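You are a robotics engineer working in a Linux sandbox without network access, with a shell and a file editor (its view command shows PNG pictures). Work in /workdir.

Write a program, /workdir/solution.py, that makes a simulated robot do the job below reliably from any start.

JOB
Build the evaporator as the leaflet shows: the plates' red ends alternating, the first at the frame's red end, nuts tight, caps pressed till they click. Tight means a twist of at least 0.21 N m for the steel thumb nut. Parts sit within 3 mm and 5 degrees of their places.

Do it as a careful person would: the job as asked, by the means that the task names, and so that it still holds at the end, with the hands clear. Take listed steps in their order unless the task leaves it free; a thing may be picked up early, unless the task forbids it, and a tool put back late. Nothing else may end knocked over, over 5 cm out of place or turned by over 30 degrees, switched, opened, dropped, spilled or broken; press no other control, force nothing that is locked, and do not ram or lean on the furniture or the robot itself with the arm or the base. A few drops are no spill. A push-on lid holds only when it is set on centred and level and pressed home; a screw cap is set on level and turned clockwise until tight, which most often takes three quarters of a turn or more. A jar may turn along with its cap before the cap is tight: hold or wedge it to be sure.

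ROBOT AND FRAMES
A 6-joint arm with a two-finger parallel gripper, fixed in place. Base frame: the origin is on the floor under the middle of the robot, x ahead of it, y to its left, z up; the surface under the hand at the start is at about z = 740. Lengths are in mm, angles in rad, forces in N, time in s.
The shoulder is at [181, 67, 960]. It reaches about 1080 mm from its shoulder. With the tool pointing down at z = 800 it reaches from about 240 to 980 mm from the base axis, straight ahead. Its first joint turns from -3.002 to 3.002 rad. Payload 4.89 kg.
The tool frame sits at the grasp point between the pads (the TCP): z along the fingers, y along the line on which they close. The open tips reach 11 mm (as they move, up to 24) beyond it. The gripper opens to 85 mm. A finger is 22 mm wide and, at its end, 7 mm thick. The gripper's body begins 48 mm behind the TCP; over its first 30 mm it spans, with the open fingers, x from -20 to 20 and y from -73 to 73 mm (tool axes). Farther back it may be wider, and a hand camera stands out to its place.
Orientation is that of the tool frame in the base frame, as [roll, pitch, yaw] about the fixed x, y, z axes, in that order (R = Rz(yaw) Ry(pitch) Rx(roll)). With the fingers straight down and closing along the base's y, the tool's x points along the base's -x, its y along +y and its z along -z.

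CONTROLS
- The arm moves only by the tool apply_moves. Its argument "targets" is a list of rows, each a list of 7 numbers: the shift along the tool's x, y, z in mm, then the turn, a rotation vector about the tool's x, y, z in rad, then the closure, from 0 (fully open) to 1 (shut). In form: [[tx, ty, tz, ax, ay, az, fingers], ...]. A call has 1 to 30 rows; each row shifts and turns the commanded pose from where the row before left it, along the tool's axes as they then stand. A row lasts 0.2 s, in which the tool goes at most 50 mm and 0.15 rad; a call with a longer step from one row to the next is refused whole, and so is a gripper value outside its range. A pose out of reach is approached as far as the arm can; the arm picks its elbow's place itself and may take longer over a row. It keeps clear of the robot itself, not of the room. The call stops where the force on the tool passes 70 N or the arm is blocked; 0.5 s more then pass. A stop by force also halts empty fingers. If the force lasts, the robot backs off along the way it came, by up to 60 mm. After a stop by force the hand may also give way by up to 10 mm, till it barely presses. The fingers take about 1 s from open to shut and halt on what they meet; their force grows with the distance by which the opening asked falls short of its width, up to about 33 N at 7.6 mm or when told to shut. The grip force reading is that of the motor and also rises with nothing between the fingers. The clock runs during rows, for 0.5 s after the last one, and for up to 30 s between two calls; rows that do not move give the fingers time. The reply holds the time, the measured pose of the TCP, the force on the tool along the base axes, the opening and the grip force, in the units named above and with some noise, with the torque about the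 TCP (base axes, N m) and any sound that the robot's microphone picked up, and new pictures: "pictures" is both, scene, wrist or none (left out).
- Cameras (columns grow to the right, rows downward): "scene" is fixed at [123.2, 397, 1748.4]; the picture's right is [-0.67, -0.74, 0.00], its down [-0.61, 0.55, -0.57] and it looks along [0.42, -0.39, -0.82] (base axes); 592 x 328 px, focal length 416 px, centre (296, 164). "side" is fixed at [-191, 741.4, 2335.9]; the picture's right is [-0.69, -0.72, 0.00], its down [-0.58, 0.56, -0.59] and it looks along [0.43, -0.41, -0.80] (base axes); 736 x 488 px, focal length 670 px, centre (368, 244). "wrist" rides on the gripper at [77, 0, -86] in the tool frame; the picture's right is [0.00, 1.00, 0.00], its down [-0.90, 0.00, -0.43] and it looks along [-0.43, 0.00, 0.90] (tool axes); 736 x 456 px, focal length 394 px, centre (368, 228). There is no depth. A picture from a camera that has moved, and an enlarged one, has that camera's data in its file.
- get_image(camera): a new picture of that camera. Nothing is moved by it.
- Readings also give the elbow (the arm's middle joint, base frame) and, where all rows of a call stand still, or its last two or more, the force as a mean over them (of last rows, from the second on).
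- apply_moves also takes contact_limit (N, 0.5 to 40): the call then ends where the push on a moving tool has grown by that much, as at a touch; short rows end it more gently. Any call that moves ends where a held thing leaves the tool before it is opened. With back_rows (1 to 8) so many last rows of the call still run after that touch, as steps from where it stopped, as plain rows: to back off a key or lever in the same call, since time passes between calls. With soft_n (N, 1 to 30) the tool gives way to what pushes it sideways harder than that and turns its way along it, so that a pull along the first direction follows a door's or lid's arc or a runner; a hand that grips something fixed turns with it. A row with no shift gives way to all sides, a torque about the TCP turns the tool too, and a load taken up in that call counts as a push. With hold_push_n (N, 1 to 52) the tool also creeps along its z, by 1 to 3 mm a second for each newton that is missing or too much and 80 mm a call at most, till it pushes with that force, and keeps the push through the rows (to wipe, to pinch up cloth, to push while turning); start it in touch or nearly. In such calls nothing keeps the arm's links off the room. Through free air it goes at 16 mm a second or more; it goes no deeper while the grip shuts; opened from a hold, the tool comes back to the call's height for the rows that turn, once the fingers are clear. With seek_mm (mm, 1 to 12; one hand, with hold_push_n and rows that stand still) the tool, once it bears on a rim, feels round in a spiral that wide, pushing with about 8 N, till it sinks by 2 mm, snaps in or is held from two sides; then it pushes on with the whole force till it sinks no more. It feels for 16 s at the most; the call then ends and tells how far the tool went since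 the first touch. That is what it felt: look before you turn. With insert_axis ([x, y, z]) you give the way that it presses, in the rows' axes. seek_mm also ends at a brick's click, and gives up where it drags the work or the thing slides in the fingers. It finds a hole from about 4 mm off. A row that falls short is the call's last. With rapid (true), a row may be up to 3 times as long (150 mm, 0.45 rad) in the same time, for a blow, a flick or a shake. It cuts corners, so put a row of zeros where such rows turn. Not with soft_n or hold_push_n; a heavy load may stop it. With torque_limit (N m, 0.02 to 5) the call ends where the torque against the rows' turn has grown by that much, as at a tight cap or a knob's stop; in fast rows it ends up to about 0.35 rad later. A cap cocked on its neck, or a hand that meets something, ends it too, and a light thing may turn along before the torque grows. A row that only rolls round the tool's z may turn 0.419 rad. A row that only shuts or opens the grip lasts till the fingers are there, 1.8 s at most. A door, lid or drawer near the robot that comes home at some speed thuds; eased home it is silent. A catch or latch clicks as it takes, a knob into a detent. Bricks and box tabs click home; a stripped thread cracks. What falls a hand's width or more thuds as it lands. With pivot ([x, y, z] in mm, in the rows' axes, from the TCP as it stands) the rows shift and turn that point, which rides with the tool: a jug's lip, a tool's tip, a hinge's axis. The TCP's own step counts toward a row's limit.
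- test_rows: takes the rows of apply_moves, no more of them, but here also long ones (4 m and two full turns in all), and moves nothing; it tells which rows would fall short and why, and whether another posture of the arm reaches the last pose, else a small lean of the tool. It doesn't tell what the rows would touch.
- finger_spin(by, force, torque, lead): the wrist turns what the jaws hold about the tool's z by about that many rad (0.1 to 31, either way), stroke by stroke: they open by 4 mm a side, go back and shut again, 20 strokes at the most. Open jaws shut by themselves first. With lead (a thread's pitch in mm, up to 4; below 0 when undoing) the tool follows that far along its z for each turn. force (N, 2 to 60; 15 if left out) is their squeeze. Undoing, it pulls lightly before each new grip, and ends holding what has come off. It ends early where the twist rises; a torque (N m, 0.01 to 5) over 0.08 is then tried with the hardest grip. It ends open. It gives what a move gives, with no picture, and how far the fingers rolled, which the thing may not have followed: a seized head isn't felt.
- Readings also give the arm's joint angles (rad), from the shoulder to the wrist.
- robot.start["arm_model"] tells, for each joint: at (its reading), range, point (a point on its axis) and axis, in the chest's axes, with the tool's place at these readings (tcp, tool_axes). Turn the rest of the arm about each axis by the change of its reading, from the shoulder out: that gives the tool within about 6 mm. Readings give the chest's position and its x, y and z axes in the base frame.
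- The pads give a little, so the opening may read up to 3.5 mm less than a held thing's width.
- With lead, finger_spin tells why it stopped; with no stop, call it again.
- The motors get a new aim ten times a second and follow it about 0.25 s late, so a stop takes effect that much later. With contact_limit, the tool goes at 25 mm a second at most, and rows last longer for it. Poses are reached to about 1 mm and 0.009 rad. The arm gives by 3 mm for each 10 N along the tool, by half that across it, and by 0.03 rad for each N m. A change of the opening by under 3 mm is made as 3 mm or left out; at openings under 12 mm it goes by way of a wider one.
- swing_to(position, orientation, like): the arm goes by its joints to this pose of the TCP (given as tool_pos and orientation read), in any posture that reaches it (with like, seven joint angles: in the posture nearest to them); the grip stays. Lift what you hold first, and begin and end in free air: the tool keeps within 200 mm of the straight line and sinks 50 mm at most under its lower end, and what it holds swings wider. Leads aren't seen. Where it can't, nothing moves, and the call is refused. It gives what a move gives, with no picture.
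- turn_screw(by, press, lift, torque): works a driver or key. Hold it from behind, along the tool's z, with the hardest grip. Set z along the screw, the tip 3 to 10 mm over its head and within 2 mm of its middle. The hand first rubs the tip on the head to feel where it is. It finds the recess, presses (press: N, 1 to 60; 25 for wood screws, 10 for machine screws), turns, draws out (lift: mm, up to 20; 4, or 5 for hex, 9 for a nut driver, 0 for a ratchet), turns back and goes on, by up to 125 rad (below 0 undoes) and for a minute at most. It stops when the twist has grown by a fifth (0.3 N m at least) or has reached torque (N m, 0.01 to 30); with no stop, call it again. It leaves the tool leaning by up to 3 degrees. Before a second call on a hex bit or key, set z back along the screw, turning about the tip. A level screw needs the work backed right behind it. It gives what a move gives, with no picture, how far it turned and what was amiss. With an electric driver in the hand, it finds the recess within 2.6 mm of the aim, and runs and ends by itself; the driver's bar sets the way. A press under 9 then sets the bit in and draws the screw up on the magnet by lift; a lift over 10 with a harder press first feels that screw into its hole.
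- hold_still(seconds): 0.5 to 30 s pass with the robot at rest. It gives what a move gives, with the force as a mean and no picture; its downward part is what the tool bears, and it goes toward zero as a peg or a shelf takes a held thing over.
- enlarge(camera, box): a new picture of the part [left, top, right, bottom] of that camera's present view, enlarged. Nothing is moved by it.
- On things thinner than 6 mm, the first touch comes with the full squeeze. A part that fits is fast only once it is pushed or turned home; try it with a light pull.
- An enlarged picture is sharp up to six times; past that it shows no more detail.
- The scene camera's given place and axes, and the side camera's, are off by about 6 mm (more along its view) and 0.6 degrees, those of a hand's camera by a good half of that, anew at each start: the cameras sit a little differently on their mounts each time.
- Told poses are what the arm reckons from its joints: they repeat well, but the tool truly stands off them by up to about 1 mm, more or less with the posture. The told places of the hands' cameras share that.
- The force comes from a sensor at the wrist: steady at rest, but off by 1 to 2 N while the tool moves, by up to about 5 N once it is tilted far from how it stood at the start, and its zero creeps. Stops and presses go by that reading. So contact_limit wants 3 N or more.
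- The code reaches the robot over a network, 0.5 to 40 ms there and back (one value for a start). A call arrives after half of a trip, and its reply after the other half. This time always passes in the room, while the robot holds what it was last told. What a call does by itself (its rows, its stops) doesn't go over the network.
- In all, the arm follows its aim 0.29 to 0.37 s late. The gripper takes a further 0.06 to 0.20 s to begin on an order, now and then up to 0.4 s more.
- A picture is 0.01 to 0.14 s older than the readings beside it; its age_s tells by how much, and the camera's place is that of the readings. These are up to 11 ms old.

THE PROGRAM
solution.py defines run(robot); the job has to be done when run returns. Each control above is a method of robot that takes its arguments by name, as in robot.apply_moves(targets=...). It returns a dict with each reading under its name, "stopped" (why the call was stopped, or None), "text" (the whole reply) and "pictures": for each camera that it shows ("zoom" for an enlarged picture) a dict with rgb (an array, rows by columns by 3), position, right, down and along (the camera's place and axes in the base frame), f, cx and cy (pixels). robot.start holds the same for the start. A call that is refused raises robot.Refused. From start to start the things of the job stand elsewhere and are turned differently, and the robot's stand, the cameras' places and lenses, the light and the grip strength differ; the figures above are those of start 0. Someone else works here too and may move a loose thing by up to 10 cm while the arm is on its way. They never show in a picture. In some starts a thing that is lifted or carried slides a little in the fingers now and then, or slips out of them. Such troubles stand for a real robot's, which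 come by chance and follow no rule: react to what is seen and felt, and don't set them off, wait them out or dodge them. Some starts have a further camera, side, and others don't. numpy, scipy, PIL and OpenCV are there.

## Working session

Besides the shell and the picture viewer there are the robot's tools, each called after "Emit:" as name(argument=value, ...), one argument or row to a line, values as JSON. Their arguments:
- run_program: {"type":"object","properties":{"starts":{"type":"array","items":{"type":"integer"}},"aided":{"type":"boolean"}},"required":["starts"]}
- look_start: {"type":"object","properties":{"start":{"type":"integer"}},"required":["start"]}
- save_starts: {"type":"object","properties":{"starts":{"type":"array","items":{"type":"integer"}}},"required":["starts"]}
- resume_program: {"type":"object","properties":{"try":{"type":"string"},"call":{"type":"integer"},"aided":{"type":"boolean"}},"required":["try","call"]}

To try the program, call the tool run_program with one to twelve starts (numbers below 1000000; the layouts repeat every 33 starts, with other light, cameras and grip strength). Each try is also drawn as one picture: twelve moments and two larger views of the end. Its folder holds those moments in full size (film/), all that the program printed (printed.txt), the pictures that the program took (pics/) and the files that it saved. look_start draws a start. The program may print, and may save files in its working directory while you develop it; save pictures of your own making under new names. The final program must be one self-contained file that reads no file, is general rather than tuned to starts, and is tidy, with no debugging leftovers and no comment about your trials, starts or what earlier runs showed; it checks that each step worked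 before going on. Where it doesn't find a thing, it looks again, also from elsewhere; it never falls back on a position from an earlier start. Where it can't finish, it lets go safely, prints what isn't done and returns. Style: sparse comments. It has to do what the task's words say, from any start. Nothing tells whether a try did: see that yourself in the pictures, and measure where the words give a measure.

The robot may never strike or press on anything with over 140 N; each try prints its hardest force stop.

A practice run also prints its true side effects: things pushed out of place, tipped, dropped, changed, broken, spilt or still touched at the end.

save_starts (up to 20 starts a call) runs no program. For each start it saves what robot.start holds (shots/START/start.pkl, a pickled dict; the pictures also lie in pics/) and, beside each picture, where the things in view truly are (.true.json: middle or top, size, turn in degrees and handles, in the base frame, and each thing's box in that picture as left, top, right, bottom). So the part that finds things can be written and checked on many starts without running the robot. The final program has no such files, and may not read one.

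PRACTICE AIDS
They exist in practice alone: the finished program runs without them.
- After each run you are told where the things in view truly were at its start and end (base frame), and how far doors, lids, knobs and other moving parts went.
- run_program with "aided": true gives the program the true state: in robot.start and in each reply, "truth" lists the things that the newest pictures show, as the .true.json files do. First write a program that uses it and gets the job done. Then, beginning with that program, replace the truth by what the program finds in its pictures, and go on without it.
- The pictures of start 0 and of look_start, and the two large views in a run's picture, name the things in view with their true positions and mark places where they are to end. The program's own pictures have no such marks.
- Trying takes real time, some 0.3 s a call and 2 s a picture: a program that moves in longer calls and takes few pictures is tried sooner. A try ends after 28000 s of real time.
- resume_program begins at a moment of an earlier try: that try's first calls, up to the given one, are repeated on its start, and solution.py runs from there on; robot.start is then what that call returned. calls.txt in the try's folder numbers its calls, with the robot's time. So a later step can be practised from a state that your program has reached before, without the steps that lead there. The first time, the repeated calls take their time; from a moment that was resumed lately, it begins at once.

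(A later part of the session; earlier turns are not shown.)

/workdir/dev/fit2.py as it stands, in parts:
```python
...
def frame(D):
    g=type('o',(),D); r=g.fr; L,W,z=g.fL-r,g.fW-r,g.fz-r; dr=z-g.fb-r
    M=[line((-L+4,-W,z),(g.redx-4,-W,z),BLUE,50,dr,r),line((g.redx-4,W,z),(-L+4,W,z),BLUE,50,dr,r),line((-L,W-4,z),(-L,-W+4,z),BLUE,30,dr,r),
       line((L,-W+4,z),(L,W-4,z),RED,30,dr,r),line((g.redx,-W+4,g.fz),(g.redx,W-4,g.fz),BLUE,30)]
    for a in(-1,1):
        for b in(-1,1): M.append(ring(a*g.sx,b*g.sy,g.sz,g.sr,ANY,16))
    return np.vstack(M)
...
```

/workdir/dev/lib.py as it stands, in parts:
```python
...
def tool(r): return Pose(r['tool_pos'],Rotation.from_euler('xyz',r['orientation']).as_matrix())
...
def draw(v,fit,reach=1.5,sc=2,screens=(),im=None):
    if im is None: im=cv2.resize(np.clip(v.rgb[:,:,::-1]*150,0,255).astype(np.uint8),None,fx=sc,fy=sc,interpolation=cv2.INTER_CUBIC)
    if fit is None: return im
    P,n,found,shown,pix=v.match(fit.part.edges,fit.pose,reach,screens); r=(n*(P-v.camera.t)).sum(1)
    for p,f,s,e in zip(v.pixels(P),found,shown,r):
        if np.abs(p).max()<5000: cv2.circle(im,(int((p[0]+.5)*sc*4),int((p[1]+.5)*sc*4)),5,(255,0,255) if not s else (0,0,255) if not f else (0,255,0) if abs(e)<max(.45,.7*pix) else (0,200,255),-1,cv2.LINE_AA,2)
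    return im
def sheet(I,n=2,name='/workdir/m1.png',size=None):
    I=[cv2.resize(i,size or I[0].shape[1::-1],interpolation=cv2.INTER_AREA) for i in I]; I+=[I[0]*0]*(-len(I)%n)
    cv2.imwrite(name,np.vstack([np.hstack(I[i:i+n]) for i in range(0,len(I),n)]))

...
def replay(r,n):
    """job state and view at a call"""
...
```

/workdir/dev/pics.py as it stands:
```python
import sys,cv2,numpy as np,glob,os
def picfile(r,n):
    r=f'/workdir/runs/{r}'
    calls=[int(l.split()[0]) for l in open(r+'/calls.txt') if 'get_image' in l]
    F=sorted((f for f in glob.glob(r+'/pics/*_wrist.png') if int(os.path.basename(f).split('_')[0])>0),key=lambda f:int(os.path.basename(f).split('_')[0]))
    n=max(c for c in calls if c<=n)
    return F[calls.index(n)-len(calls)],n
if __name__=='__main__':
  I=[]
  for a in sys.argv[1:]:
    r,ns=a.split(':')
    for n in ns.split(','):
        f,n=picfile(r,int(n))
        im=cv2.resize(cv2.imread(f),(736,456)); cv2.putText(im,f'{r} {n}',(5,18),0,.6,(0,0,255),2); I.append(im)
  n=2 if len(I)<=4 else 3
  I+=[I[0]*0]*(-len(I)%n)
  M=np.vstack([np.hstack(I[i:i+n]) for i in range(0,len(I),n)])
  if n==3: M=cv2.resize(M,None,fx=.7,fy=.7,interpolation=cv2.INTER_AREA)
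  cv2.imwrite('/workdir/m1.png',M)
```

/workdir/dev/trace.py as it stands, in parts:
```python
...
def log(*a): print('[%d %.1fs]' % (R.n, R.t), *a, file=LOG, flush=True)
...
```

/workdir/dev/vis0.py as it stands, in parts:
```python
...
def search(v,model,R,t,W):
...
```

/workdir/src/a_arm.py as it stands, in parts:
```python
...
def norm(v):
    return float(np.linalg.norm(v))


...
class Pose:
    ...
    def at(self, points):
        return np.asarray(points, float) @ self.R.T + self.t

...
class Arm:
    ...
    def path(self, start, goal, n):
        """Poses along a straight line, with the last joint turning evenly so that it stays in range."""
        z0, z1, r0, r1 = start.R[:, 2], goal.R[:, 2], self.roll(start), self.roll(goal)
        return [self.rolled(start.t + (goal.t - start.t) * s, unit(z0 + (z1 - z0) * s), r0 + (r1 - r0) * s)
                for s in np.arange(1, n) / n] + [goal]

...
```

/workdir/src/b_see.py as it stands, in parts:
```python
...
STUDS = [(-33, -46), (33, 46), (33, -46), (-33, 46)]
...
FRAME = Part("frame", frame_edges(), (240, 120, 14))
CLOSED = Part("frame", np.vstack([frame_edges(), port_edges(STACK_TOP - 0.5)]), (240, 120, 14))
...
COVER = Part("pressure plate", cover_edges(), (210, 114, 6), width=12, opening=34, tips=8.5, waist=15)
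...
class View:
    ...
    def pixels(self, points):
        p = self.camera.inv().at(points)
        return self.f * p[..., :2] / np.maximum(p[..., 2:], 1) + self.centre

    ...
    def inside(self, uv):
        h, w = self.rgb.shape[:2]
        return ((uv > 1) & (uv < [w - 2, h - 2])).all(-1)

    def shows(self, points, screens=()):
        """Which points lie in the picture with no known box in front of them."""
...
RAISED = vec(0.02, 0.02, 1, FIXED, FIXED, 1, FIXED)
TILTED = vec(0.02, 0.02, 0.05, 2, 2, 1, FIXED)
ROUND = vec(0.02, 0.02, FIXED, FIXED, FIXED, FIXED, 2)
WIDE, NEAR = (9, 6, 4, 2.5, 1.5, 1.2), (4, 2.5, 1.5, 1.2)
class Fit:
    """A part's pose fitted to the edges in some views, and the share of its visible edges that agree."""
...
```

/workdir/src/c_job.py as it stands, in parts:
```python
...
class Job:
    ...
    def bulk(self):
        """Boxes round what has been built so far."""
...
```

```bash
cd /workdir && python - <<'E'
import sys; sys.path.insert(0,'dev')
import os,glob,pickle
from pics import picfile
# keep only the useful part of these runs
for s,last in ((1,490),(2,400),(4,480),(9,300),(11,490),(12,520),(16,530)):
    r=f'runs/016_start{s}'
    calls=[int(l.split()[0]) for l in open(r+'/calls.txt') if 'get_image' in l]
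    F=sorted((f for f in glob.glob(r+'/pics/*_wrist.png') if int(os.path.basename(f).split('_')[0])>0),key=lambda f:int(os.path.basename(f).split('_')[0]))
    print(s,len(calls),len(F),os.path.basename(F[0]),os.path.basename(F[-1]))
E
for s in 1 3 4 9 11 12 16; do echo == $s; awk '/MOUNT nut/{p=1} p' runs/016_start$s/log.txt | head -75 | grep -E "frame|take ->|placed|held F" | cut -c1-100 | head -22; done
```

```text
1 2043 2043 004_wrist.png 5429_wrist.png
2 2096 2096 004_wrist.png 5569_wrist.png
4 2049 2049 004_wrist.png 5486_wrist.png
9 2047 2047 003_wrist.png 5484_wrist.png
11 2045 2045 003_wrist.png 5439_wrist.png
12 2152 2152 003_wrist.png 5653_wrist.png
16 2141 2141 003_wrist.png 5720_wrist.png
== 1
[256 344.6s]  take -> False share 0.06 n 2 firm 0 z 740.0 gap 45.6 lean 0.80 roll 0.16
[258 347.1s]  take -> False share 0.00 n 0 firm 0 z 740.0 gap 45.6 lean 0.00 roll -0.00
[269 361.4s]  take -> True share 1.00 n 32 firm 11 z 739.8 gap 27.6 lean 0.00 roll -0.04
[271 364.6s]    frame True share 0.85 n 145 firm 39 z 740.7 moved [-1.43, -0.01] 0.02
[276 371.6s]  placed: over by -0.3 F [-0.5 -0.4  0.8]
[280 377.8s]    frame True share 0.91 n 29 firm 12 z 739.8 moved [0.0, 0.0] -0.0
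[334 468.7s]  take -> True share 1.00 n 32 firm 11 z 739.6 gap 27.6 lean 0.00 roll 0.01
[336 472.1s]    frame True share 0.91 n 42 firm 19 z 739.6 moved [0.0, 0.0] -0.0
[342 480.2s]  placed: over by -0.3 F [-0.9 -0.1  0.9]
[346 486.4s]    frame True share 0.69 n 86 firm 17 z 740.4 moved [0.0, 0.0] -0.0
[395 572.0s]  take -> True share 1.00 n 32 firm 11 z 739.9 gap 27.9 lean 0.01 roll -0.00
[397 575.3s]    frame True share 0.78 n 97 firm 27 z 741.1 moved [0.27, -0.23] -0.02
[401 581.0s]  placed: over by 0.0 F [-0.6  0.7 -0.3]
[405 587.2s]    frame True share 0.71 n 76 firm 26 z 741.8 moved [0.0, 0.0] 0.0
[458 676.7s]  take -> True share 1.00 n 32 firm 11 z 739.9 gap 26.4 lean 0.00 roll -0.01
[460 679.8s]    frame True share 0.90 n 28 firm 7 z 739.6 moved [0.0, 0.0] 0.0
[463 684.5s]  placed: over by -0.1 F [-0.7 -0.1 -1.6]
[467 691.1s]    frame False share 0.00 n 0 firm 0 z 740.0 moved [0.0, 0.0] 0.0
[470 697.9s]    frame True share 0.97 n 94 firm 24 z 739.9 moved [0.01, 1.67] -0.08
[472 703.4s]    frame False share 0.00 n 0 firm 0 z 740.0 moved [0.0, 0.0] 0.0
[475 710.3s]    frame True share 0.96 n 95 firm 24 z 739.9 moved [-0.07, -0.06] -0.04
[477 715.8s]    frame False share 0.00 n 0 firm 0 z 740.0 moved [0.0, 0.0] -0.0
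== 3
[257 351.8s]  take -> False share 0.03 n 1 firm -0 z 740.0 gap 45.6 lean 0.79 roll 0.32
[259 355.1s]  take -> False share 0.31 n 10 firm 4 z 740.0 gap 45.6 lean 0.01 roll 0.26
[276 376.5s]  take -> True share 1.00 n 32 firm 11 z 739.7 gap 27.7 lean 0.00 roll 0.04
[278 379.4s]    frame True share 0.70 n 115 firm 25 z 741.1 moved [0.0, 0.0] -0.0
[281 384.2s]  placed: over by 0.1 F [ 0.4 -0.6  0.6]
[285 390.9s]    frame True share 0.97 n 31 firm 13 z 739.6 moved [0.0, 0.0] -0.0
[336 479.7s]  take -> True share 1.00 n 32 firm 11 z 740.0 gap 27.4 lean 0.00 roll 0.02
[338 483.0s]    frame True share 0.95 n 42 firm 19 z 740.5 moved [0.0, 0.0] -0.0
[341 488.0s]  placed: over by -0.1 F [ 0.9 -0.7  0.6]
[345 494.6s]    frame True share 0.91 n 95 firm 27 z 740.0 moved [-0.21, 0.8] 0.16
[395 582.7s]  take -> True share 1.00 n 32 firm 11 z 739.9 gap 28.1 lean 0.00 roll -0.05
[397 586.3s]    frame True share 0.72 n 88 firm 30 z 740.8 moved [0.0, 0.0] -0.0
[401 592.4s]  placed: over by -0.1 F [-0.1 -0.5  0.3]
[405 598.9s]    frame True share 1.00 n 60 firm 21 z 740.1 moved [0.0, 0.0] -0.0
[449 677.4s]  take -> False share 0.00 n 0 firm 0 z 740.0 gap 46.0 lean 0.60 roll 2.97
[461 693.5s]  take -> True share 1.00 n 32 firm 9 z 739.5 gap 28.1 lean 0.20 roll 0.79
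[463 696.1s]    frame False share 0.62 n 8 firm 2 z 740.0 moved [0.0, 0.0] -0.0
[466 700.4s]    frame True share 0.90 n 62 firm 25 z 740.4 moved [0.0, 0.0] -0.0
[468 703.5s]    frame False share 0.58 n 7 firm 1 z 740.0 moved [0.0, 0.0] -0.0
[471 707.8s]    frame True share 0.94 n 45 firm 13 z 740.1 moved [0.0, 0.0] -0.0
[473 710.8s]    frame False share 0.46 n 6 firm 1 z 740.0 moved [0.0, 0.0] -0.0
[476 715.2s]    frame True share 0.83 n 92 firm 31 z 740.7 moved [0.06, 0.11] -0.37
== 4
[230 324.7s]  take -> False share 0.28 n 9 firm 2 z 740.0 gap 45.6 lean 0.21 roll 0.29
[241 338.9s]  take -> True share 1.00 n 32 firm 11 z 740.2 gap 26.8 lean 0.00 roll -0.04
[243 341.8s]    frame True share 0.71 n 115 firm 29 z 741.4 moved [-0.13, -0.04] -0.06
[250 350.0s]    frame True share 0.72 n 115 firm 28 z 741.5 moved [0.08, 0.13] -0.01
[256 362.4s]  placed: over by -0.4 F [-1.3  0.9  6.3]
[260 368.9s]    frame True share 0.83 n 30 firm 13 z 740.0 moved [0.0, 0.0] 0.0
[313 457.7s]  take -> True share 1.00 n 32 firm 11 z 740.1 gap 27.6 lean 0.01 roll -0.05
[315 460.8s]    frame True share 0.96 n 43 firm 19 z 740.7 moved [0.0, 0.0] 0.0
[322 468.9s]    frame True share 0.95 n 42 firm 18 z 740.7 moved [0.0, 0.0] 0.0
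[326 479.8s]  placed: over by 0.1 F [-0.3  0.9  6.5]
[330 486.3s]    frame True share 0.93 n 109 firm 39 z 740.3 moved [0.3, 0.52] 0.16
[386 578.1s]  take -> True share 1.00 n 32 firm 11 z 740.4 gap 27.2 lean 0.00 roll 0.04
[388 581.2s]    frame True share 0.74 n 93 firm 28 z 740.8 moved [-0.22, -0.65] -0.48
[392 587.2s]  placed: over by 0.1 F [-0.4 -0.1 -0.2]
[396 593.9s]    frame True share 0.93 n 54 firm 20 z 740.2 moved [0.0, 0.0] -0.0
[453 691.0s]  take -> True share 1.00 n 32 firm 11 z 740.1 gap 27.6 lean 0.00 roll -0.01
[455 694.1s]    frame False share 0.50 n 19 firm 5 z 740.0 moved [0.0, 0.0] -0.0
[458 698.4s]    frame True share 0.74 n 118 firm 28 z 741.5 moved [-1.12, 1.12] 0.3
[460 701.4s]    frame False share 0.46 n 17 firm 5 z 740.1 moved [0.0, 0.0] -0.0
[463 705.7s]    frame True share 0.70 n 108 firm 24 z 741.4 moved [0.0, 0.0] -0.0
[465 708.7s]    frame False share 0.84 n 21 firm 7 z 740.4 moved [0.0, 0.0] -0.0
[468 713.0s]    frame True share 0.73 n 117 firm 28 z 741.6 moved [0.03, -0.06] 0.03
== 9
[250 343.7s]  take -> False share 0.00 n 0 firm 0 z 740.0 gap 45.6 lean 0.81 roll 1.24
[252 350.4s]  take -> False share 0.25 n 8 firm 1 z 740.0 gap 45.6 lean 0.10 roll -0.48
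[254 354.6s]  take -> False share 0.00 n 0 firm 0 z 740.0 gap 45.6 lean 0.80 roll 0.79
[269 372.7s]  take -> True share 1.00 n 32 firm 11 z 740.0 gap 26.4 lean 0.01 roll 0.01
[271 375.7s]    frame True share 0.72 n 96 firm 23 z 740.1 moved [0.46, 0.15] -0.01
[274 380.4s]  placed: over by -0.1 F [0.2 0.7 0.4]
[278 387.0s]    frame False share 0.38 n 13 firm 3 z 739.8 moved [0.0, 0.0] 0.0
[281 394.1s]    frame True share 0.83 n 147 firm 38 z 740.4 moved [-0.34, -0.6] 0.13
[283 399.9s]    frame False share 0.47 n 18 firm 7 z 739.7 moved [0.0, 0.0] -0.0
[286 406.9s]    frame True share 0.83 n 115 firm 26 z 740.0 moved [-0.06, 0.21] -0.01
[288 412.7s]    frame True share 0.90 n 45 firm 18 z 740.4 moved [0.0, 0.0] 0.0
[339 498.1s]  take -> True share 1.00 n 32 firm 11 z 740.0 gap 28.1 lean 0.00 roll -0.02
[341 501.1s]    frame True share 0.83 n 38 firm 17 z 740.4 moved [0.0, 0.0] 0.0
[345 507.0s]  placed: over by -0.3 F [ 0.5 -0.8 -2.1]
[349 513.6s]    frame True share 0.79 n 133 firm 47 z 741.0 moved [0.68, 0.25] -0.19
[404 604.4s]  take -> True share 1.00 n 32 firm 11 z 739.9 gap 26.9 lean 0.00 roll 0.04
[406 608.3s]    frame True share 0.78 n 80 firm 18 z 740.0 moved [0.0, 0.0] 0.0
[409 613.0s]  placed: over by 0.0 F [ 0.5 -0.4  0.5]
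[413 619.6s]    frame True share 0.92 n 82 firm 20 z 740.6 moved [0.0, 0.0] 0.0
[466 708.9s]  take -> True share 1.00 n 32 firm 11 z 740.1 gap 26.9 lean 0.00 roll -0.05
[468 712.0s]    frame True share 0.85 n 44 firm 19 z 740.5 moved [0.0, 0.0] 0.0
[472 717.8s]  placed: over by -0.1 F [0.8 0.5 0. ]
== 11
[230 312.9s]  take -> False share 0.28 n 9 firm 3 z 740.0 gap 45.4 lean 0.00 roll 0.36
[232 316.9s]  take -> False share 0.00 n 0 firm 0 z 740.0 gap 45.4 lean 0.61 roll 0.03
[234 319.1s]  take -> False share 0.19 n 6 firm 1 z 740.0 gap 45.4 lean 0.60 roll 0.04
[236 321.6s]  take -> False share 0.00 n 0 firm 0 z 740.0 gap 45.4 lean 0.00 roll -0.02
[250 336.4s]  take -> True share 1.00 n 32 firm 11 z 739.9 gap 27.5 lean 0.00 roll -0.03
[252 339.7s]    frame True share 0.94 n 77 firm 14 z 739.8 moved [0.0, 0.0] -0.0
[256 345.5s]  placed: over by 0.1 F [-0.3  0.2  0.3]
[260 351.7s]    frame True share 0.98 n 56 firm 13 z 740.1 moved [0.0, 0.0] -0.0
[320 446.4s]  take -> True share 1.00 n 32 firm 11 z 740.2 gap 26.2 lean 0.00 roll -0.02
[322 449.4s]    frame True share 0.89 n 40 firm 17 z 740.7 moved [0.0, 0.0] -0.0
[330 458.4s]    frame True share 0.91 n 42 firm 18 z 740.7 moved [0.0, 0.0] -0.0
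[333 463.1s]  placed: over by 0.2 F [-0.1  0.5  0.5]
[337 469.2s]    frame True share 0.92 n 72 firm 28 z 740.3 moved [0.0, 0.0] -0.0
[388 553.9s]  take -> True share 1.00 n 32 firm 10 z 740.5 gap 26.9 lean 0.10 roll 0.05
[390 557.1s]    frame True share 0.75 n 73 firm 18 z 740.3 moved [0.0, 0.0] -0.0
[393 561.9s]  placed: over by 0.0 F [-0.4 -0.2  0.6]
[397 568.2s]    frame True share 0.86 n 107 firm 39 z 740.5 moved [-0.06, -0.01] 0.01
[455 660.6s]  take -> True share 0.94 n 30 firm 13 z 740.0 gap 28.2 lean 0.30 roll 2.55
[457 664.5s]    held False share 0.22 n 7 firm 1 z 848.8 moved [0.0, 0.0, 0.0] [0. 0. 0.] gap 28.2
[457 664.5s]    frame True share 0.94 n 81 firm 33 z 740.5 moved [0.0, 0.0] 0.0
[465 674.3s]  placed: over by 0.2 F [ 0.  -1.1  1.1]
[469 680.8s]    frame False share 1.00 n 4 firm 0 z 740.0 moved [0.0, 0.0] 0.0
== 12
[264 369.3s]  take -> False share 0.31 n 10 firm 3 z 740.0 gap 45.6 lean 0.00 roll 0.27
[274 383.1s]  take -> True share 1.00 n 32 firm 11 z 740.1 gap 27.5 lean 0.00 roll 0.02
[276 386.2s]    frame True share 0.86 n 98 firm 26 z 739.8 moved [0.41, 0.03] -0.04
[280 392.4s]  placed: over by 0.1 F [0.3 0.2 0.6]
[284 398.9s]    frame True share 0.97 n 34 firm 14 z 739.8 moved [0.0, 0.0] 0.0
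[343 496.8s]  take -> True share 1.00 n 32 firm 11 z 739.8 gap 27.5 lean 0.00 roll -0.13
[345 499.7s]    frame True share 0.91 n 40 firm 17 z 740.3 moved [0.0, 0.0] 0.0
[348 504.5s]  placed: over by -0.3 F [ 0.2 -0.3  0.7]
[352 510.9s]    frame True share 0.93 n 89 firm 26 z 740.5 moved [0.0, 0.0] 0.0
[402 596.6s]  take -> True share 1.00 n 32 firm 11 z 740.0 gap 26.9 lean 0.00 roll 0.06
[404 599.7s]    frame True share 0.89 n 70 firm 19 z 739.9 moved [0.0, 0.0] 0.0
[407 604.7s]  placed: over by -0.2 F [-0.6  0.   0.7]
[411 611.2s]    frame True share 1.00 n 48 firm 21 z 740.2 moved [0.0, 0.0] 0.0
[462 697.6s]  take -> False share 0.00 n 0 firm 0 z 740.0 gap 46.0 lean 0.70 roll 2.93
[465 707.2s]  take -> False share 0.00 n 0 firm 0 z 740.0 gap 46.0 lean 0.70 roll -1.66
[467 714.5s]  take -> False share 0.19 n 6 firm 1 z 740.0 gap 46.0 lean 0.60 roll 1.23
[470 722.7s]  take -> False share 0.16 n 5 firm 1 z 740.0 gap 46.0 lean 0.60 roll -1.82
[472 729.6s]  take -> False share 0.00 n 0 firm 0 z 740.0 gap 46.0 lean 0.50 roll 1.63
[474 731.5s]  take -> False share 0.00 n 0 firm 0 z 740.0 gap 46.0 lean 0.60 roll 1.59
[477 740.8s]  take -> False share 0.00 n 0 firm 0 z 740.0 gap 46.0 lean 0.60 roll -2.89
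[488 759.9s]  take -> True share 1.00 n 32 firm 16 z 740.3 gap 27.3 lean 0.71 roll 2.76
[490 763.0s]    frame True share 0.93 n 54 firm 21 z 740.3 moved [0.0, 0.0] 0.0
== 16
[279 378.8s]  take -> False share 0.34 n 11 firm 4 z 740.0 gap 45.6 lean 0.00 roll 0.31
[281 385.4s]  take -> False share 0.19 n 6 firm 1 z 740.0 gap 45.6 lean 0.90 roll -1.80
[284 395.6s]  take -> False share 0.00 n 0 firm 0 z 740.0 gap 45.6 lean 0.70 roll 1.63
[294 411.2s]  take -> True share 1.00 n 32 firm 11 z 739.8 gap 27.7 lean 0.00 roll -0.28
[296 413.9s]    frame True share 0.92 n 104 firm 29 z 739.9 moved [-0.35, 0.02] -0.07
[299 418.9s]  placed: over by 0.0 F [-0.1  0.2  0.3]
[303 425.7s]    frame True share 0.94 n 34 firm 13 z 739.9 moved [0.0, 0.0] 0.0
[350 516.6s]  take -> False share 0.00 n 0 firm 0 z 740.0 gap 45.6 lean 0.00 roll -0.87
[352 518.9s]  take -> False share 0.69 n 22 firm 7 z 740.0 gap 45.6 lean 0.00 roll -0.06
[367 535.3s]  take -> True share 0.94 n 30 firm 10 z 739.6 gap 27.7 lean 0.00 roll -0.57
[369 538.4s]    frame True share 0.93 n 42 firm 18 z 740.6 moved [0.0, 0.0] 0.0
[372 543.2s]  placed: over by -0.5 F [0.4 0.1 0.7]
[376 549.6s]    frame True share 0.94 n 117 firm 27 z 740.3 moved [0.5, 0.43] -0.0
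[428 638.0s]  take -> True share 1.00 n 32 firm 11 z 739.8 gap 27.4 lean 0.00 roll -0.05
[430 641.3s]    frame True share 0.83 n 108 firm 30 z 740.4 moved [-0.18, -0.32] 0.22
[436 649.5s]  placed: over by -0.2 F [ 0.7 -0.4  0.6]
[440 656.0s]    frame True share 0.97 n 91 firm 21 z 740.4 moved [0.31, -0.29] -0.09
[485 737.6s]  take -> False share 0.00 n 0 firm 0 z 740.0 gap 45.6 lean 0.01 roll -0.79
[498 752.4s]  take -> True share 1.00 n 32 firm 11 z 739.5 gap 28.1 lean 0.01 roll 0.01
[500 756.4s]    frame True share 0.90 n 43 firm 18 z 740.3 moved [0.0, 0.0] 0.0
[506 765.3s]  placed: over by -0.3 F [0.6 0.3 0.8]
[510 772.0s]    frame False share 1.00 n 14 firm 0 z 740.0 moved [0.0, 0.0] 0.0
```

```bash
cd /workdir && cat > dev/fr.py <<'E'
from lib import *
I=[]
for a in sys.argv[1:]:
    r,ns=a.split(':')
    for n in ns.split(','):
        j,v=replay(r,int(n))
        load=[(v.tool@j.in_hand,j.held.box)] if j.held else []
        part=CLOSED if any(p is COVER for p,_ in j.built) else FRAME
        ft=Fit(part,j.frame,[v],RAISED,WIDE[1:],j.bulk()+load)
        im=draw(v,ft,screens=j.bulk()+load)
        if j.held: draw(v,Fit(j.held,v.tool@j.in_hand,[v],ROUND if j.held.round else TILTED,NEAR),im=im)
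        cv2.putText(im,f'{r} {n} {ft.share:.2f} {ft.count}',(5,36),0,1.2,(0,0,255),2); I.append(im)
sheet(I,2,size=(920,570))
E
python dev/fr.py 016_start2:235,373 016_start4:243,315 016_start11:457 016_start3:463
```

```text
(no output)
```

View /workdir/m1.png

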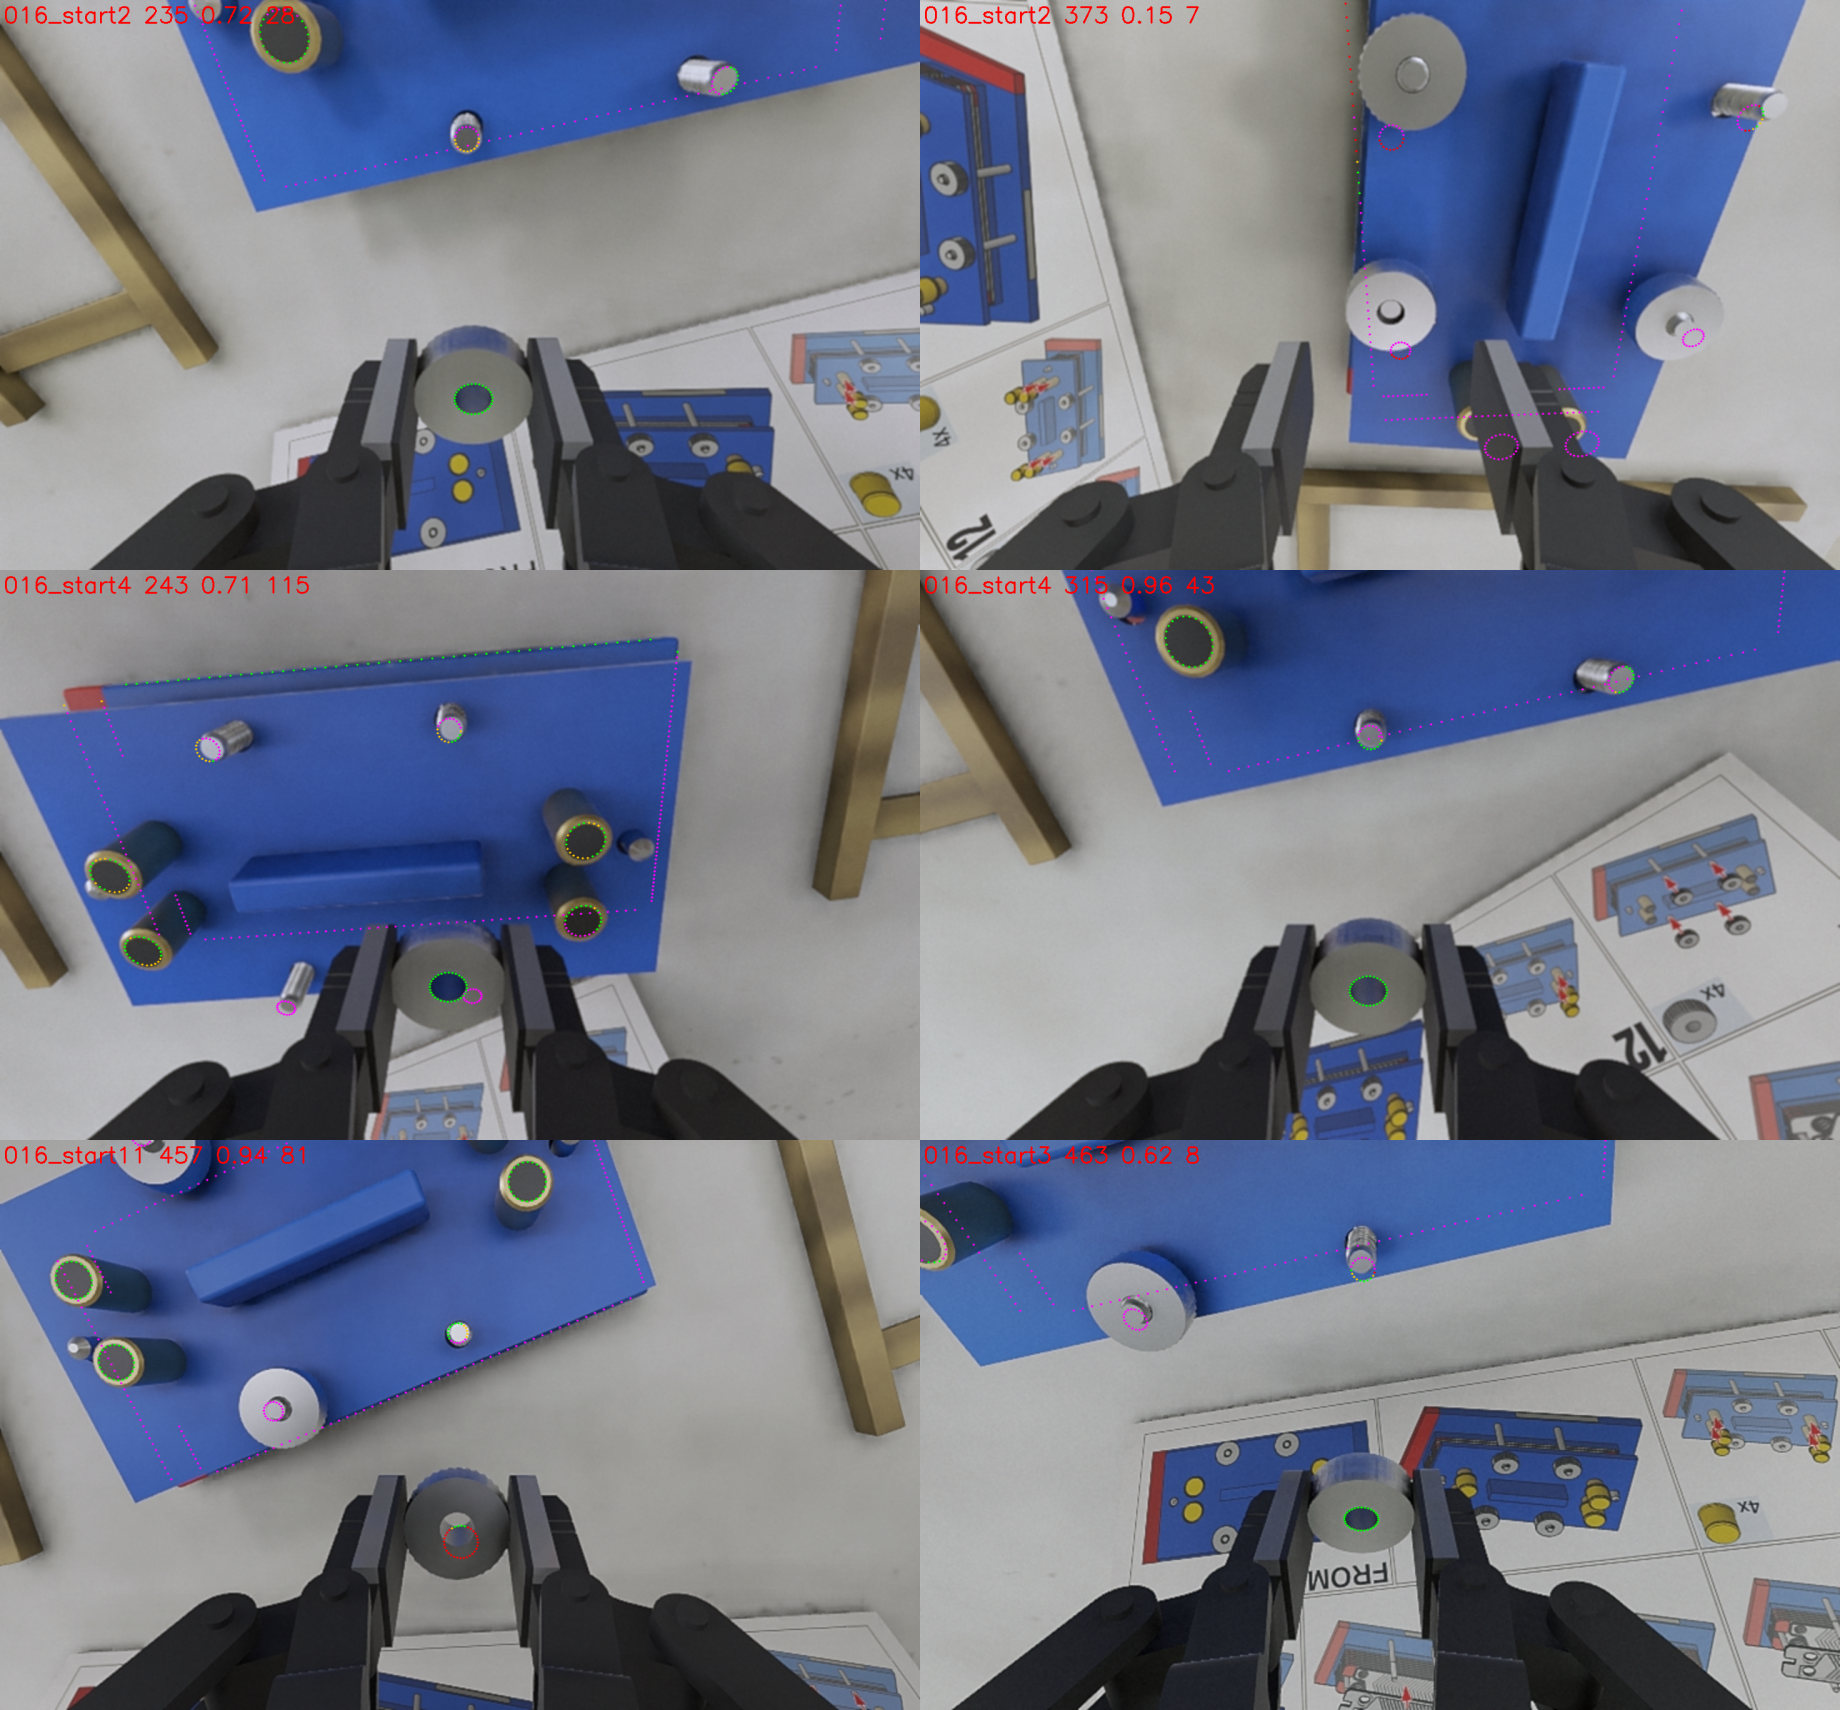

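```bash
cd /workdir && cat > dev/zs.py <<'E'
from lib import *
I=[]
for r,n in (('016_start2',235),('016_start4',243),('016_start4',315),('016_start11',457),('016_start3',463),('016_start9',341),('016_start16',369),('016_start12',345),('016_start1',336)):
    j,v=replay(r,n)
    C=[j.frame.at([x,y,81]) for x,y in STUDS]
    C=[c for c in C if v.shows(c)[0] and v.inside(v.pixels(c)+[30,30]) and v.inside(v.pixels(c)-[30,30])]
    C.sort(key=lambda c:norm((c-v.camera.t)[:2]))
    for c in C[:2]:
        u=v.pixels(c).round().astype(int); im=np.clip(v.rgb[u[1]-30:u[1]+30,u[0]-30:u[0]+30,::-1]*150,0,255).astype(np.uint8)
        im=cv2.resize(im,None,fx=5,fy=5,interpolation=cv2.INTER_CUBIC)
        for rad,z,col in ((3.15,0,(0,0,255)),(4,-.85,(0,255,0))):
            a=np.arange(0,6.28,.4); P=c+np.column_stack([rad*np.cos(a),rad*np.sin(a),0*a+z])
            for p in (v.pixels(P)-u+30.5)*5: cv2.circle(im,tuple(p.round().astype(int).tolist()),1,col,-1)
        d=c-v.camera.t; cv2.putText(im,'%s %.0f deg'%(r[4:],np.degrees(np.arctan2(norm(d[:2]),-d[2]))),(3,14),0,.5,(0,255,255),1); I.append(im)
sheet(I,5)
E
python dev/zs.py
```

```text
(no output)
```

View /workdir/m1.png

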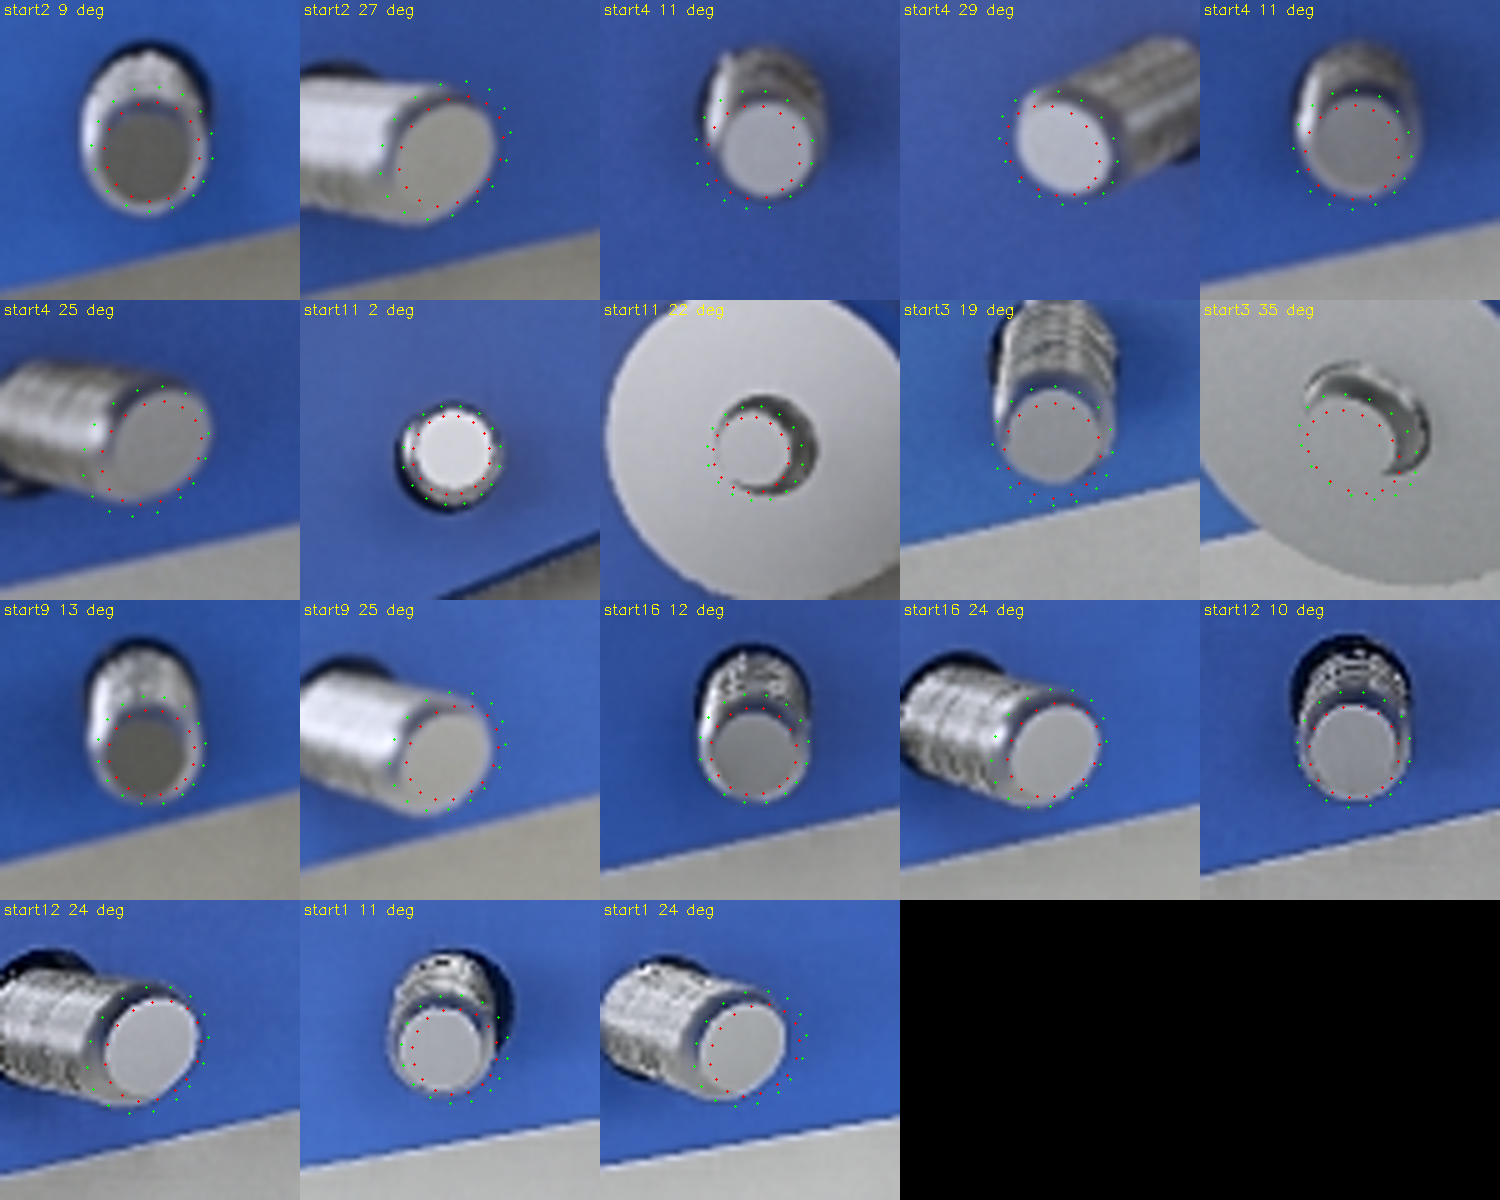

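```bash
cd /workdir && python - <<'E'
import re,glob
for f in sorted(glob.glob('runs/016_*/log.txt')):
    L=open(f).read().splitlines(); print('==',f)
    ntake=0
    for i,l in enumerate(L[:220]):
        if 'take -> True' in l: ntake+=1
        m=re.search(r'held (\w+) .*moved \[(.*?)\] \[(.*?)\]',l)
        if m:
            t=[float(x) for x in m[2].split(',')]; r=[float(x) for x in m[3].split()]
            if m[1]=='False' or max(map(abs,t))>1.1 or max(map(abs,r))>1.0: print('  ',l[:130])
        if 'SLIPPED' in l or 'seek' in l or 'SURVEY' in l and i>2:
            for k in L[i-2 if 'SLIP' in l else i-1:i+(4 if 'SLIP' in l else 1)]: print('     ',k[:150])
    print('  takes',ntake)
E
```

```text
== runs/016_start1/log.txt
   [63 86.6s]    held True share 0.93 n 129 firm 26 z 752.8 moved [-0.19, 0.51, 0.02] [ 1.2 -0.1 -0.2] gap 56.1
   [66 94.0s]    held True share 0.96 n 133 firm 28 z 852.7 moved [-0.05, -0.12, 0.32] [-1.6  0.1  0.1] gap 56.1
   [128 181.3s]    held True share 0.97 n 137 firm 30 z 848.8 moved [0.02, 0.0, -2.81] [ 0.6 -0.3 -0. ] gap 56.1
   [195 269.1s]    held True share 0.96 n 133 firm 28 z 753.1 moved [0.73, 1.15, 0.0] [-0.1 -0.   0.1] gap 56.1
   [198 276.3s]    held True share 0.91 n 127 firm 29 z 850.0 moved [0.17, -0.2, -0.19] [ 1.2  0.1 -0. ] gap 56.1
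      [224 308.3s]    held True share 1.00 n 103 firm 24 z 739.8 moved [-0.88, -0.99, 0.28] [ 0.1  0.  -0.1] gap 12.1
      [225 309.8s]    ! apply_moves {} [315.0, -475.7, 870.2] F [-0.5, 0.2, -0.1] gap 0.0 stopped in row 5: the held thing left the tool; the commanded pose
      [225 309.8s] SLIPPED pressure plate gap 0.0 [ 315.  -475.7  870.2]
      [228 312.8s]  take pressure plate [ 313.5 -473.7  739.8] y61.9 tilt0.2
      [241 325.1s]    held True share 1.00 n 103 firm 24 z 739.8 moved [-0.8, -0.1, 0.18] [ 0.1 -0.   0.1] gap 12.1
      [242 327.2s]  take -> True share 1.00 n 103 firm 24 z 739.8 gap 12.1 lean 0.00 roll 0.73
  takes 13
== runs/016_start11/log.txt
   [457 664.5s]    held False share 0.22 n 7 firm 1 z 848.8 moved [0.0, 0.0, 0.0] [0. 0. 0.] gap 28.2
  takes 13
== runs/016_start12/log.txt
      [192 273.5s]  take -> False share 0.21 n 36 firm 14 z 740.2 gap 70.8 lean 0.10 roll -1.55
      [192 273.5s] SURVEY
   [231 328.5s]    held True share 0.97 n 122 firm 20 z 849.9 moved [0.04, 0.02, -1.67] [ 1.6  0.9 -0. ] gap 56.1
  takes 13
== runs/016_start16/log.txt
   [106 150.2s]    held True share 0.97 n 133 firm 30 z 753.1 moved [-0.13, 1.43, 0.19] [-0.1 -0.2 -0. ] gap 55.9
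      [125 178.8s]    held True share 0.94 n 144 firm 43 z 753.1 moved [0.18, 0.32, 0.04] [0.2 0.1 0. ] gap 55.9
      [126 180.2s]    ! apply_moves {} [768.7, -336.8, 868.3] F [-0.2, 0.5, 0.0] gap 17.9 stopped in row 5: the held thing left the tool; the commanded pose
      [126 180.2s] SLIPPED channel plate gap 17.9 [ 768.7 -336.8  868.3]
      [129 183.6s]  take channel plate [ 767.9 -336.9  754.1] y-132.7 tilt0.0
      [141 195.5s]    held True share 0.93 n 142 firm 43 z 753.4 moved [0.07, -0.18, 0.1] [-0.1  0.1  0.1] gap 55.9
      [142 197.3s]    ! apply_moves {} [768.5, -337.0, 869.2] F [0.0, -0.3, -0.3] gap 36.1 stopped in row 6: the held thing left the tool; the commanded pos
      [141 195.5s]    held True share 0.93 n 142 firm 43 z 753.4 moved [0.07, -0.18, 0.1] [-0.1  0.1  0.1] gap 55.9
      [142 197.3s]    ! apply_moves {} [768.5, -337.0, 869.2] F [0.0, -0.3, -0.3] gap 36.1 stopped in row 6: the held thing left the tool; the commanded pos
      [142 197.3s] SLIPPED channel plate gap 36.1 [ 768.5 -337.   869.2]
      [145 200.5s]  take channel plate [ 767.2 -336.1  754. ] y-133.2 tilt0.0
      [155 210.9s]    held True share 0.93 n 142 firm 44 z 753.0 moved [0.03, 0.19, 0.06] [-0.   0.1 -0.1] gap 55.9
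      [156 212.9s]  take -> True share 0.93 n 142 firm 44 z 753.0 gap 55.9 lean 0.01 roll -1.43
      [247 342.4s]    held True share 1.00 n 105 firm 23 z 739.8 moved [0.32, -0.75, 0.07] [-0.   0.   0.1] gap 12.2
      [248 344.0s]    ! apply_moves {} [484.4, -453.1, 868.6] F [0.0, 0.1, -0.1] gap 0.0 stopped in row 5: the held thing left the tool; the commanded pose 
      [248 344.0s] SLIPPED pressure plate gap 0.0 [ 484.4 -453.1  868.6]
      [251 346.7s]  take pressure plate [ 484.4 -452.8  739.8] y39.0 tilt0.1
      [266 361.4s]    held True share 1.00 n 105 firm 23 z 739.8 moved [0.22, -0.89, 0.4] [0.  0.1 0.1] gap 12.2
      [267 363.6s]  take -> True share 1.00 n 105 firm 23 z 739.8 gap 12.2 lean 0.00 roll 1.43
  takes 13
== runs/016_start2/log.txt
   [46 65.5s]    held True share 0.96 n 92 firm 11 z 851.5 moved [0.21, -0.1, -0.08] [-2.   0.2 -0.1] gap 56.2
   [184 259.9s]    held True share 0.99 n 94 firm 13 z 852.5 moved [-0.08, -0.06, -0.23] [ 1.1 -0.2 -0. ] gap 56.2
  takes 12
== runs/016_start3/log.txt
      [63 82.7s]    held True share 0.95 n 119 firm 21 z 753.3 moved [0.29, -0.85, 0.02] [-0.  -0.   0.1] gap 55.9
      [64 84.3s]    ! apply_moves {} [585.6, -307.9, 869.2] F [0.1, -0.7, 0.2] gap 35.0 stopped in row 6: the held thing left the tool; the commanded pose i
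      [64 84.3s] SLIPPED channel plate gap 35.0 [ 585.6 -307.9  869.2]
      [67 87.5s]  take channel plate [ 584.6 -307.6  754. ] y-125.0 tilt0.0
      [79 99.4s]    held True share 0.96 n 122 firm 21 z 753.4 moved [0.24, -0.99, -0.11] [ 0.2  0.1 -0. ] gap 55.9
      [80 101.4s]  take -> True share 0.96 n 122 firm 21 z 753.4 gap 55.9 lean 0.00 roll 1.43
      [232 322.0s]  take -> True share 1.00 n 100 firm 24 z 740.0 gap 12.2 lean 0.01 roll 1.01
      [233 323.2s]    ! apply_moves {} [432.1, -505.9, 883.1] F [0.2, -0.7, 0.2] gap 0.0 stopped in row 3: the held thing left the tool; the commanded pose 
      [233 323.2s] SLIPPED pressure plate gap 0.0 [ 432.1 -505.9  883.1]
      [236 326.2s]  take pressure plate [ 429.4 -504.7  740. ] y42.1 tilt0.2
      [246 335.9s]    held True share 1.00 n 100 firm 24 z 740.3 moved [-0.18, 0.23, -0.15] [-0.  -0.1 -0.2] gap 12.2
      [247 338.1s]  take -> True share 1.00 n 100 firm 24 z 740.3 gap 12.2 lean 0.00 roll 1.26
  takes 14
== runs/016_start4/log.txt
      [255 356.5s]    ! apply_moves {'contact_limit': 5} [468.6, -409.1, 844.7] F [-0.6, 0.7, -0.7] gap 26.8 stopped in row 4: the force on the tool changed
      [256 362.4s]    ! apply_moves {'hold_push_n': 8, 'seek_mm': 4, 'insert_axis': [0.004999979166692708, 0.0015926330083668482, 0.9999862317694347]} [468.
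      [325 473.2s]    ! apply_moves {'contact_limit': 5} [478.8, -521.6, 843.9] F [-0.3, 0.0, -0.3] gap 27.6 stopped in row 4: the force on the tool changed
      [326 479.8s]    ! apply_moves {'hold_push_n': 8, 'seek_mm': 4, 'insert_axis': [-0.0029999955000020256, 0.0035926296944117347, 0.9999890464594495]} [47
      [479 728.7s]    ! apply_moves {'contact_limit': 5} [529.3, -478.3, 844.7] F [-2.0, 0.6, 0.2] gap 27.6 stopped in row 4: the force on the tool changed 
      [480 735.5s]    ! apply_moves {'hold_push_n': 8, 'seek_mm': 4, 'insert_axis': [-0.0029999955000020243, -0.0005926508881604557, 0.9999953243850314]} [5
  takes 13
== runs/016_start9/log.txt
   [52 67.2s]    held True share 0.98 n 120 firm 28 z 852.6 moved [-0.05, -0.03, 0.15] [ 0.3  1.5 -0. ] gap 55.9
   [133 182.1s]    held True share 1.00 n 130 firm 44 z 753.7 moved [0.14, -1.43, -0.12] [ 0.  -0.   0.2] gap 55.9
   [209 286.8s]    held True share 0.98 n 122 firm 41 z 853.0 moved [-0.06, -0.01, 0.28] [-0.3  3.   0.2] gap 55.9
   [268 370.5s]    held True share 1.00 n 32 firm 11 z 740.0 moved [-0.13, 1.56, 0.0] [-0.  0.  0.] gap 26.4
  takes 13
```

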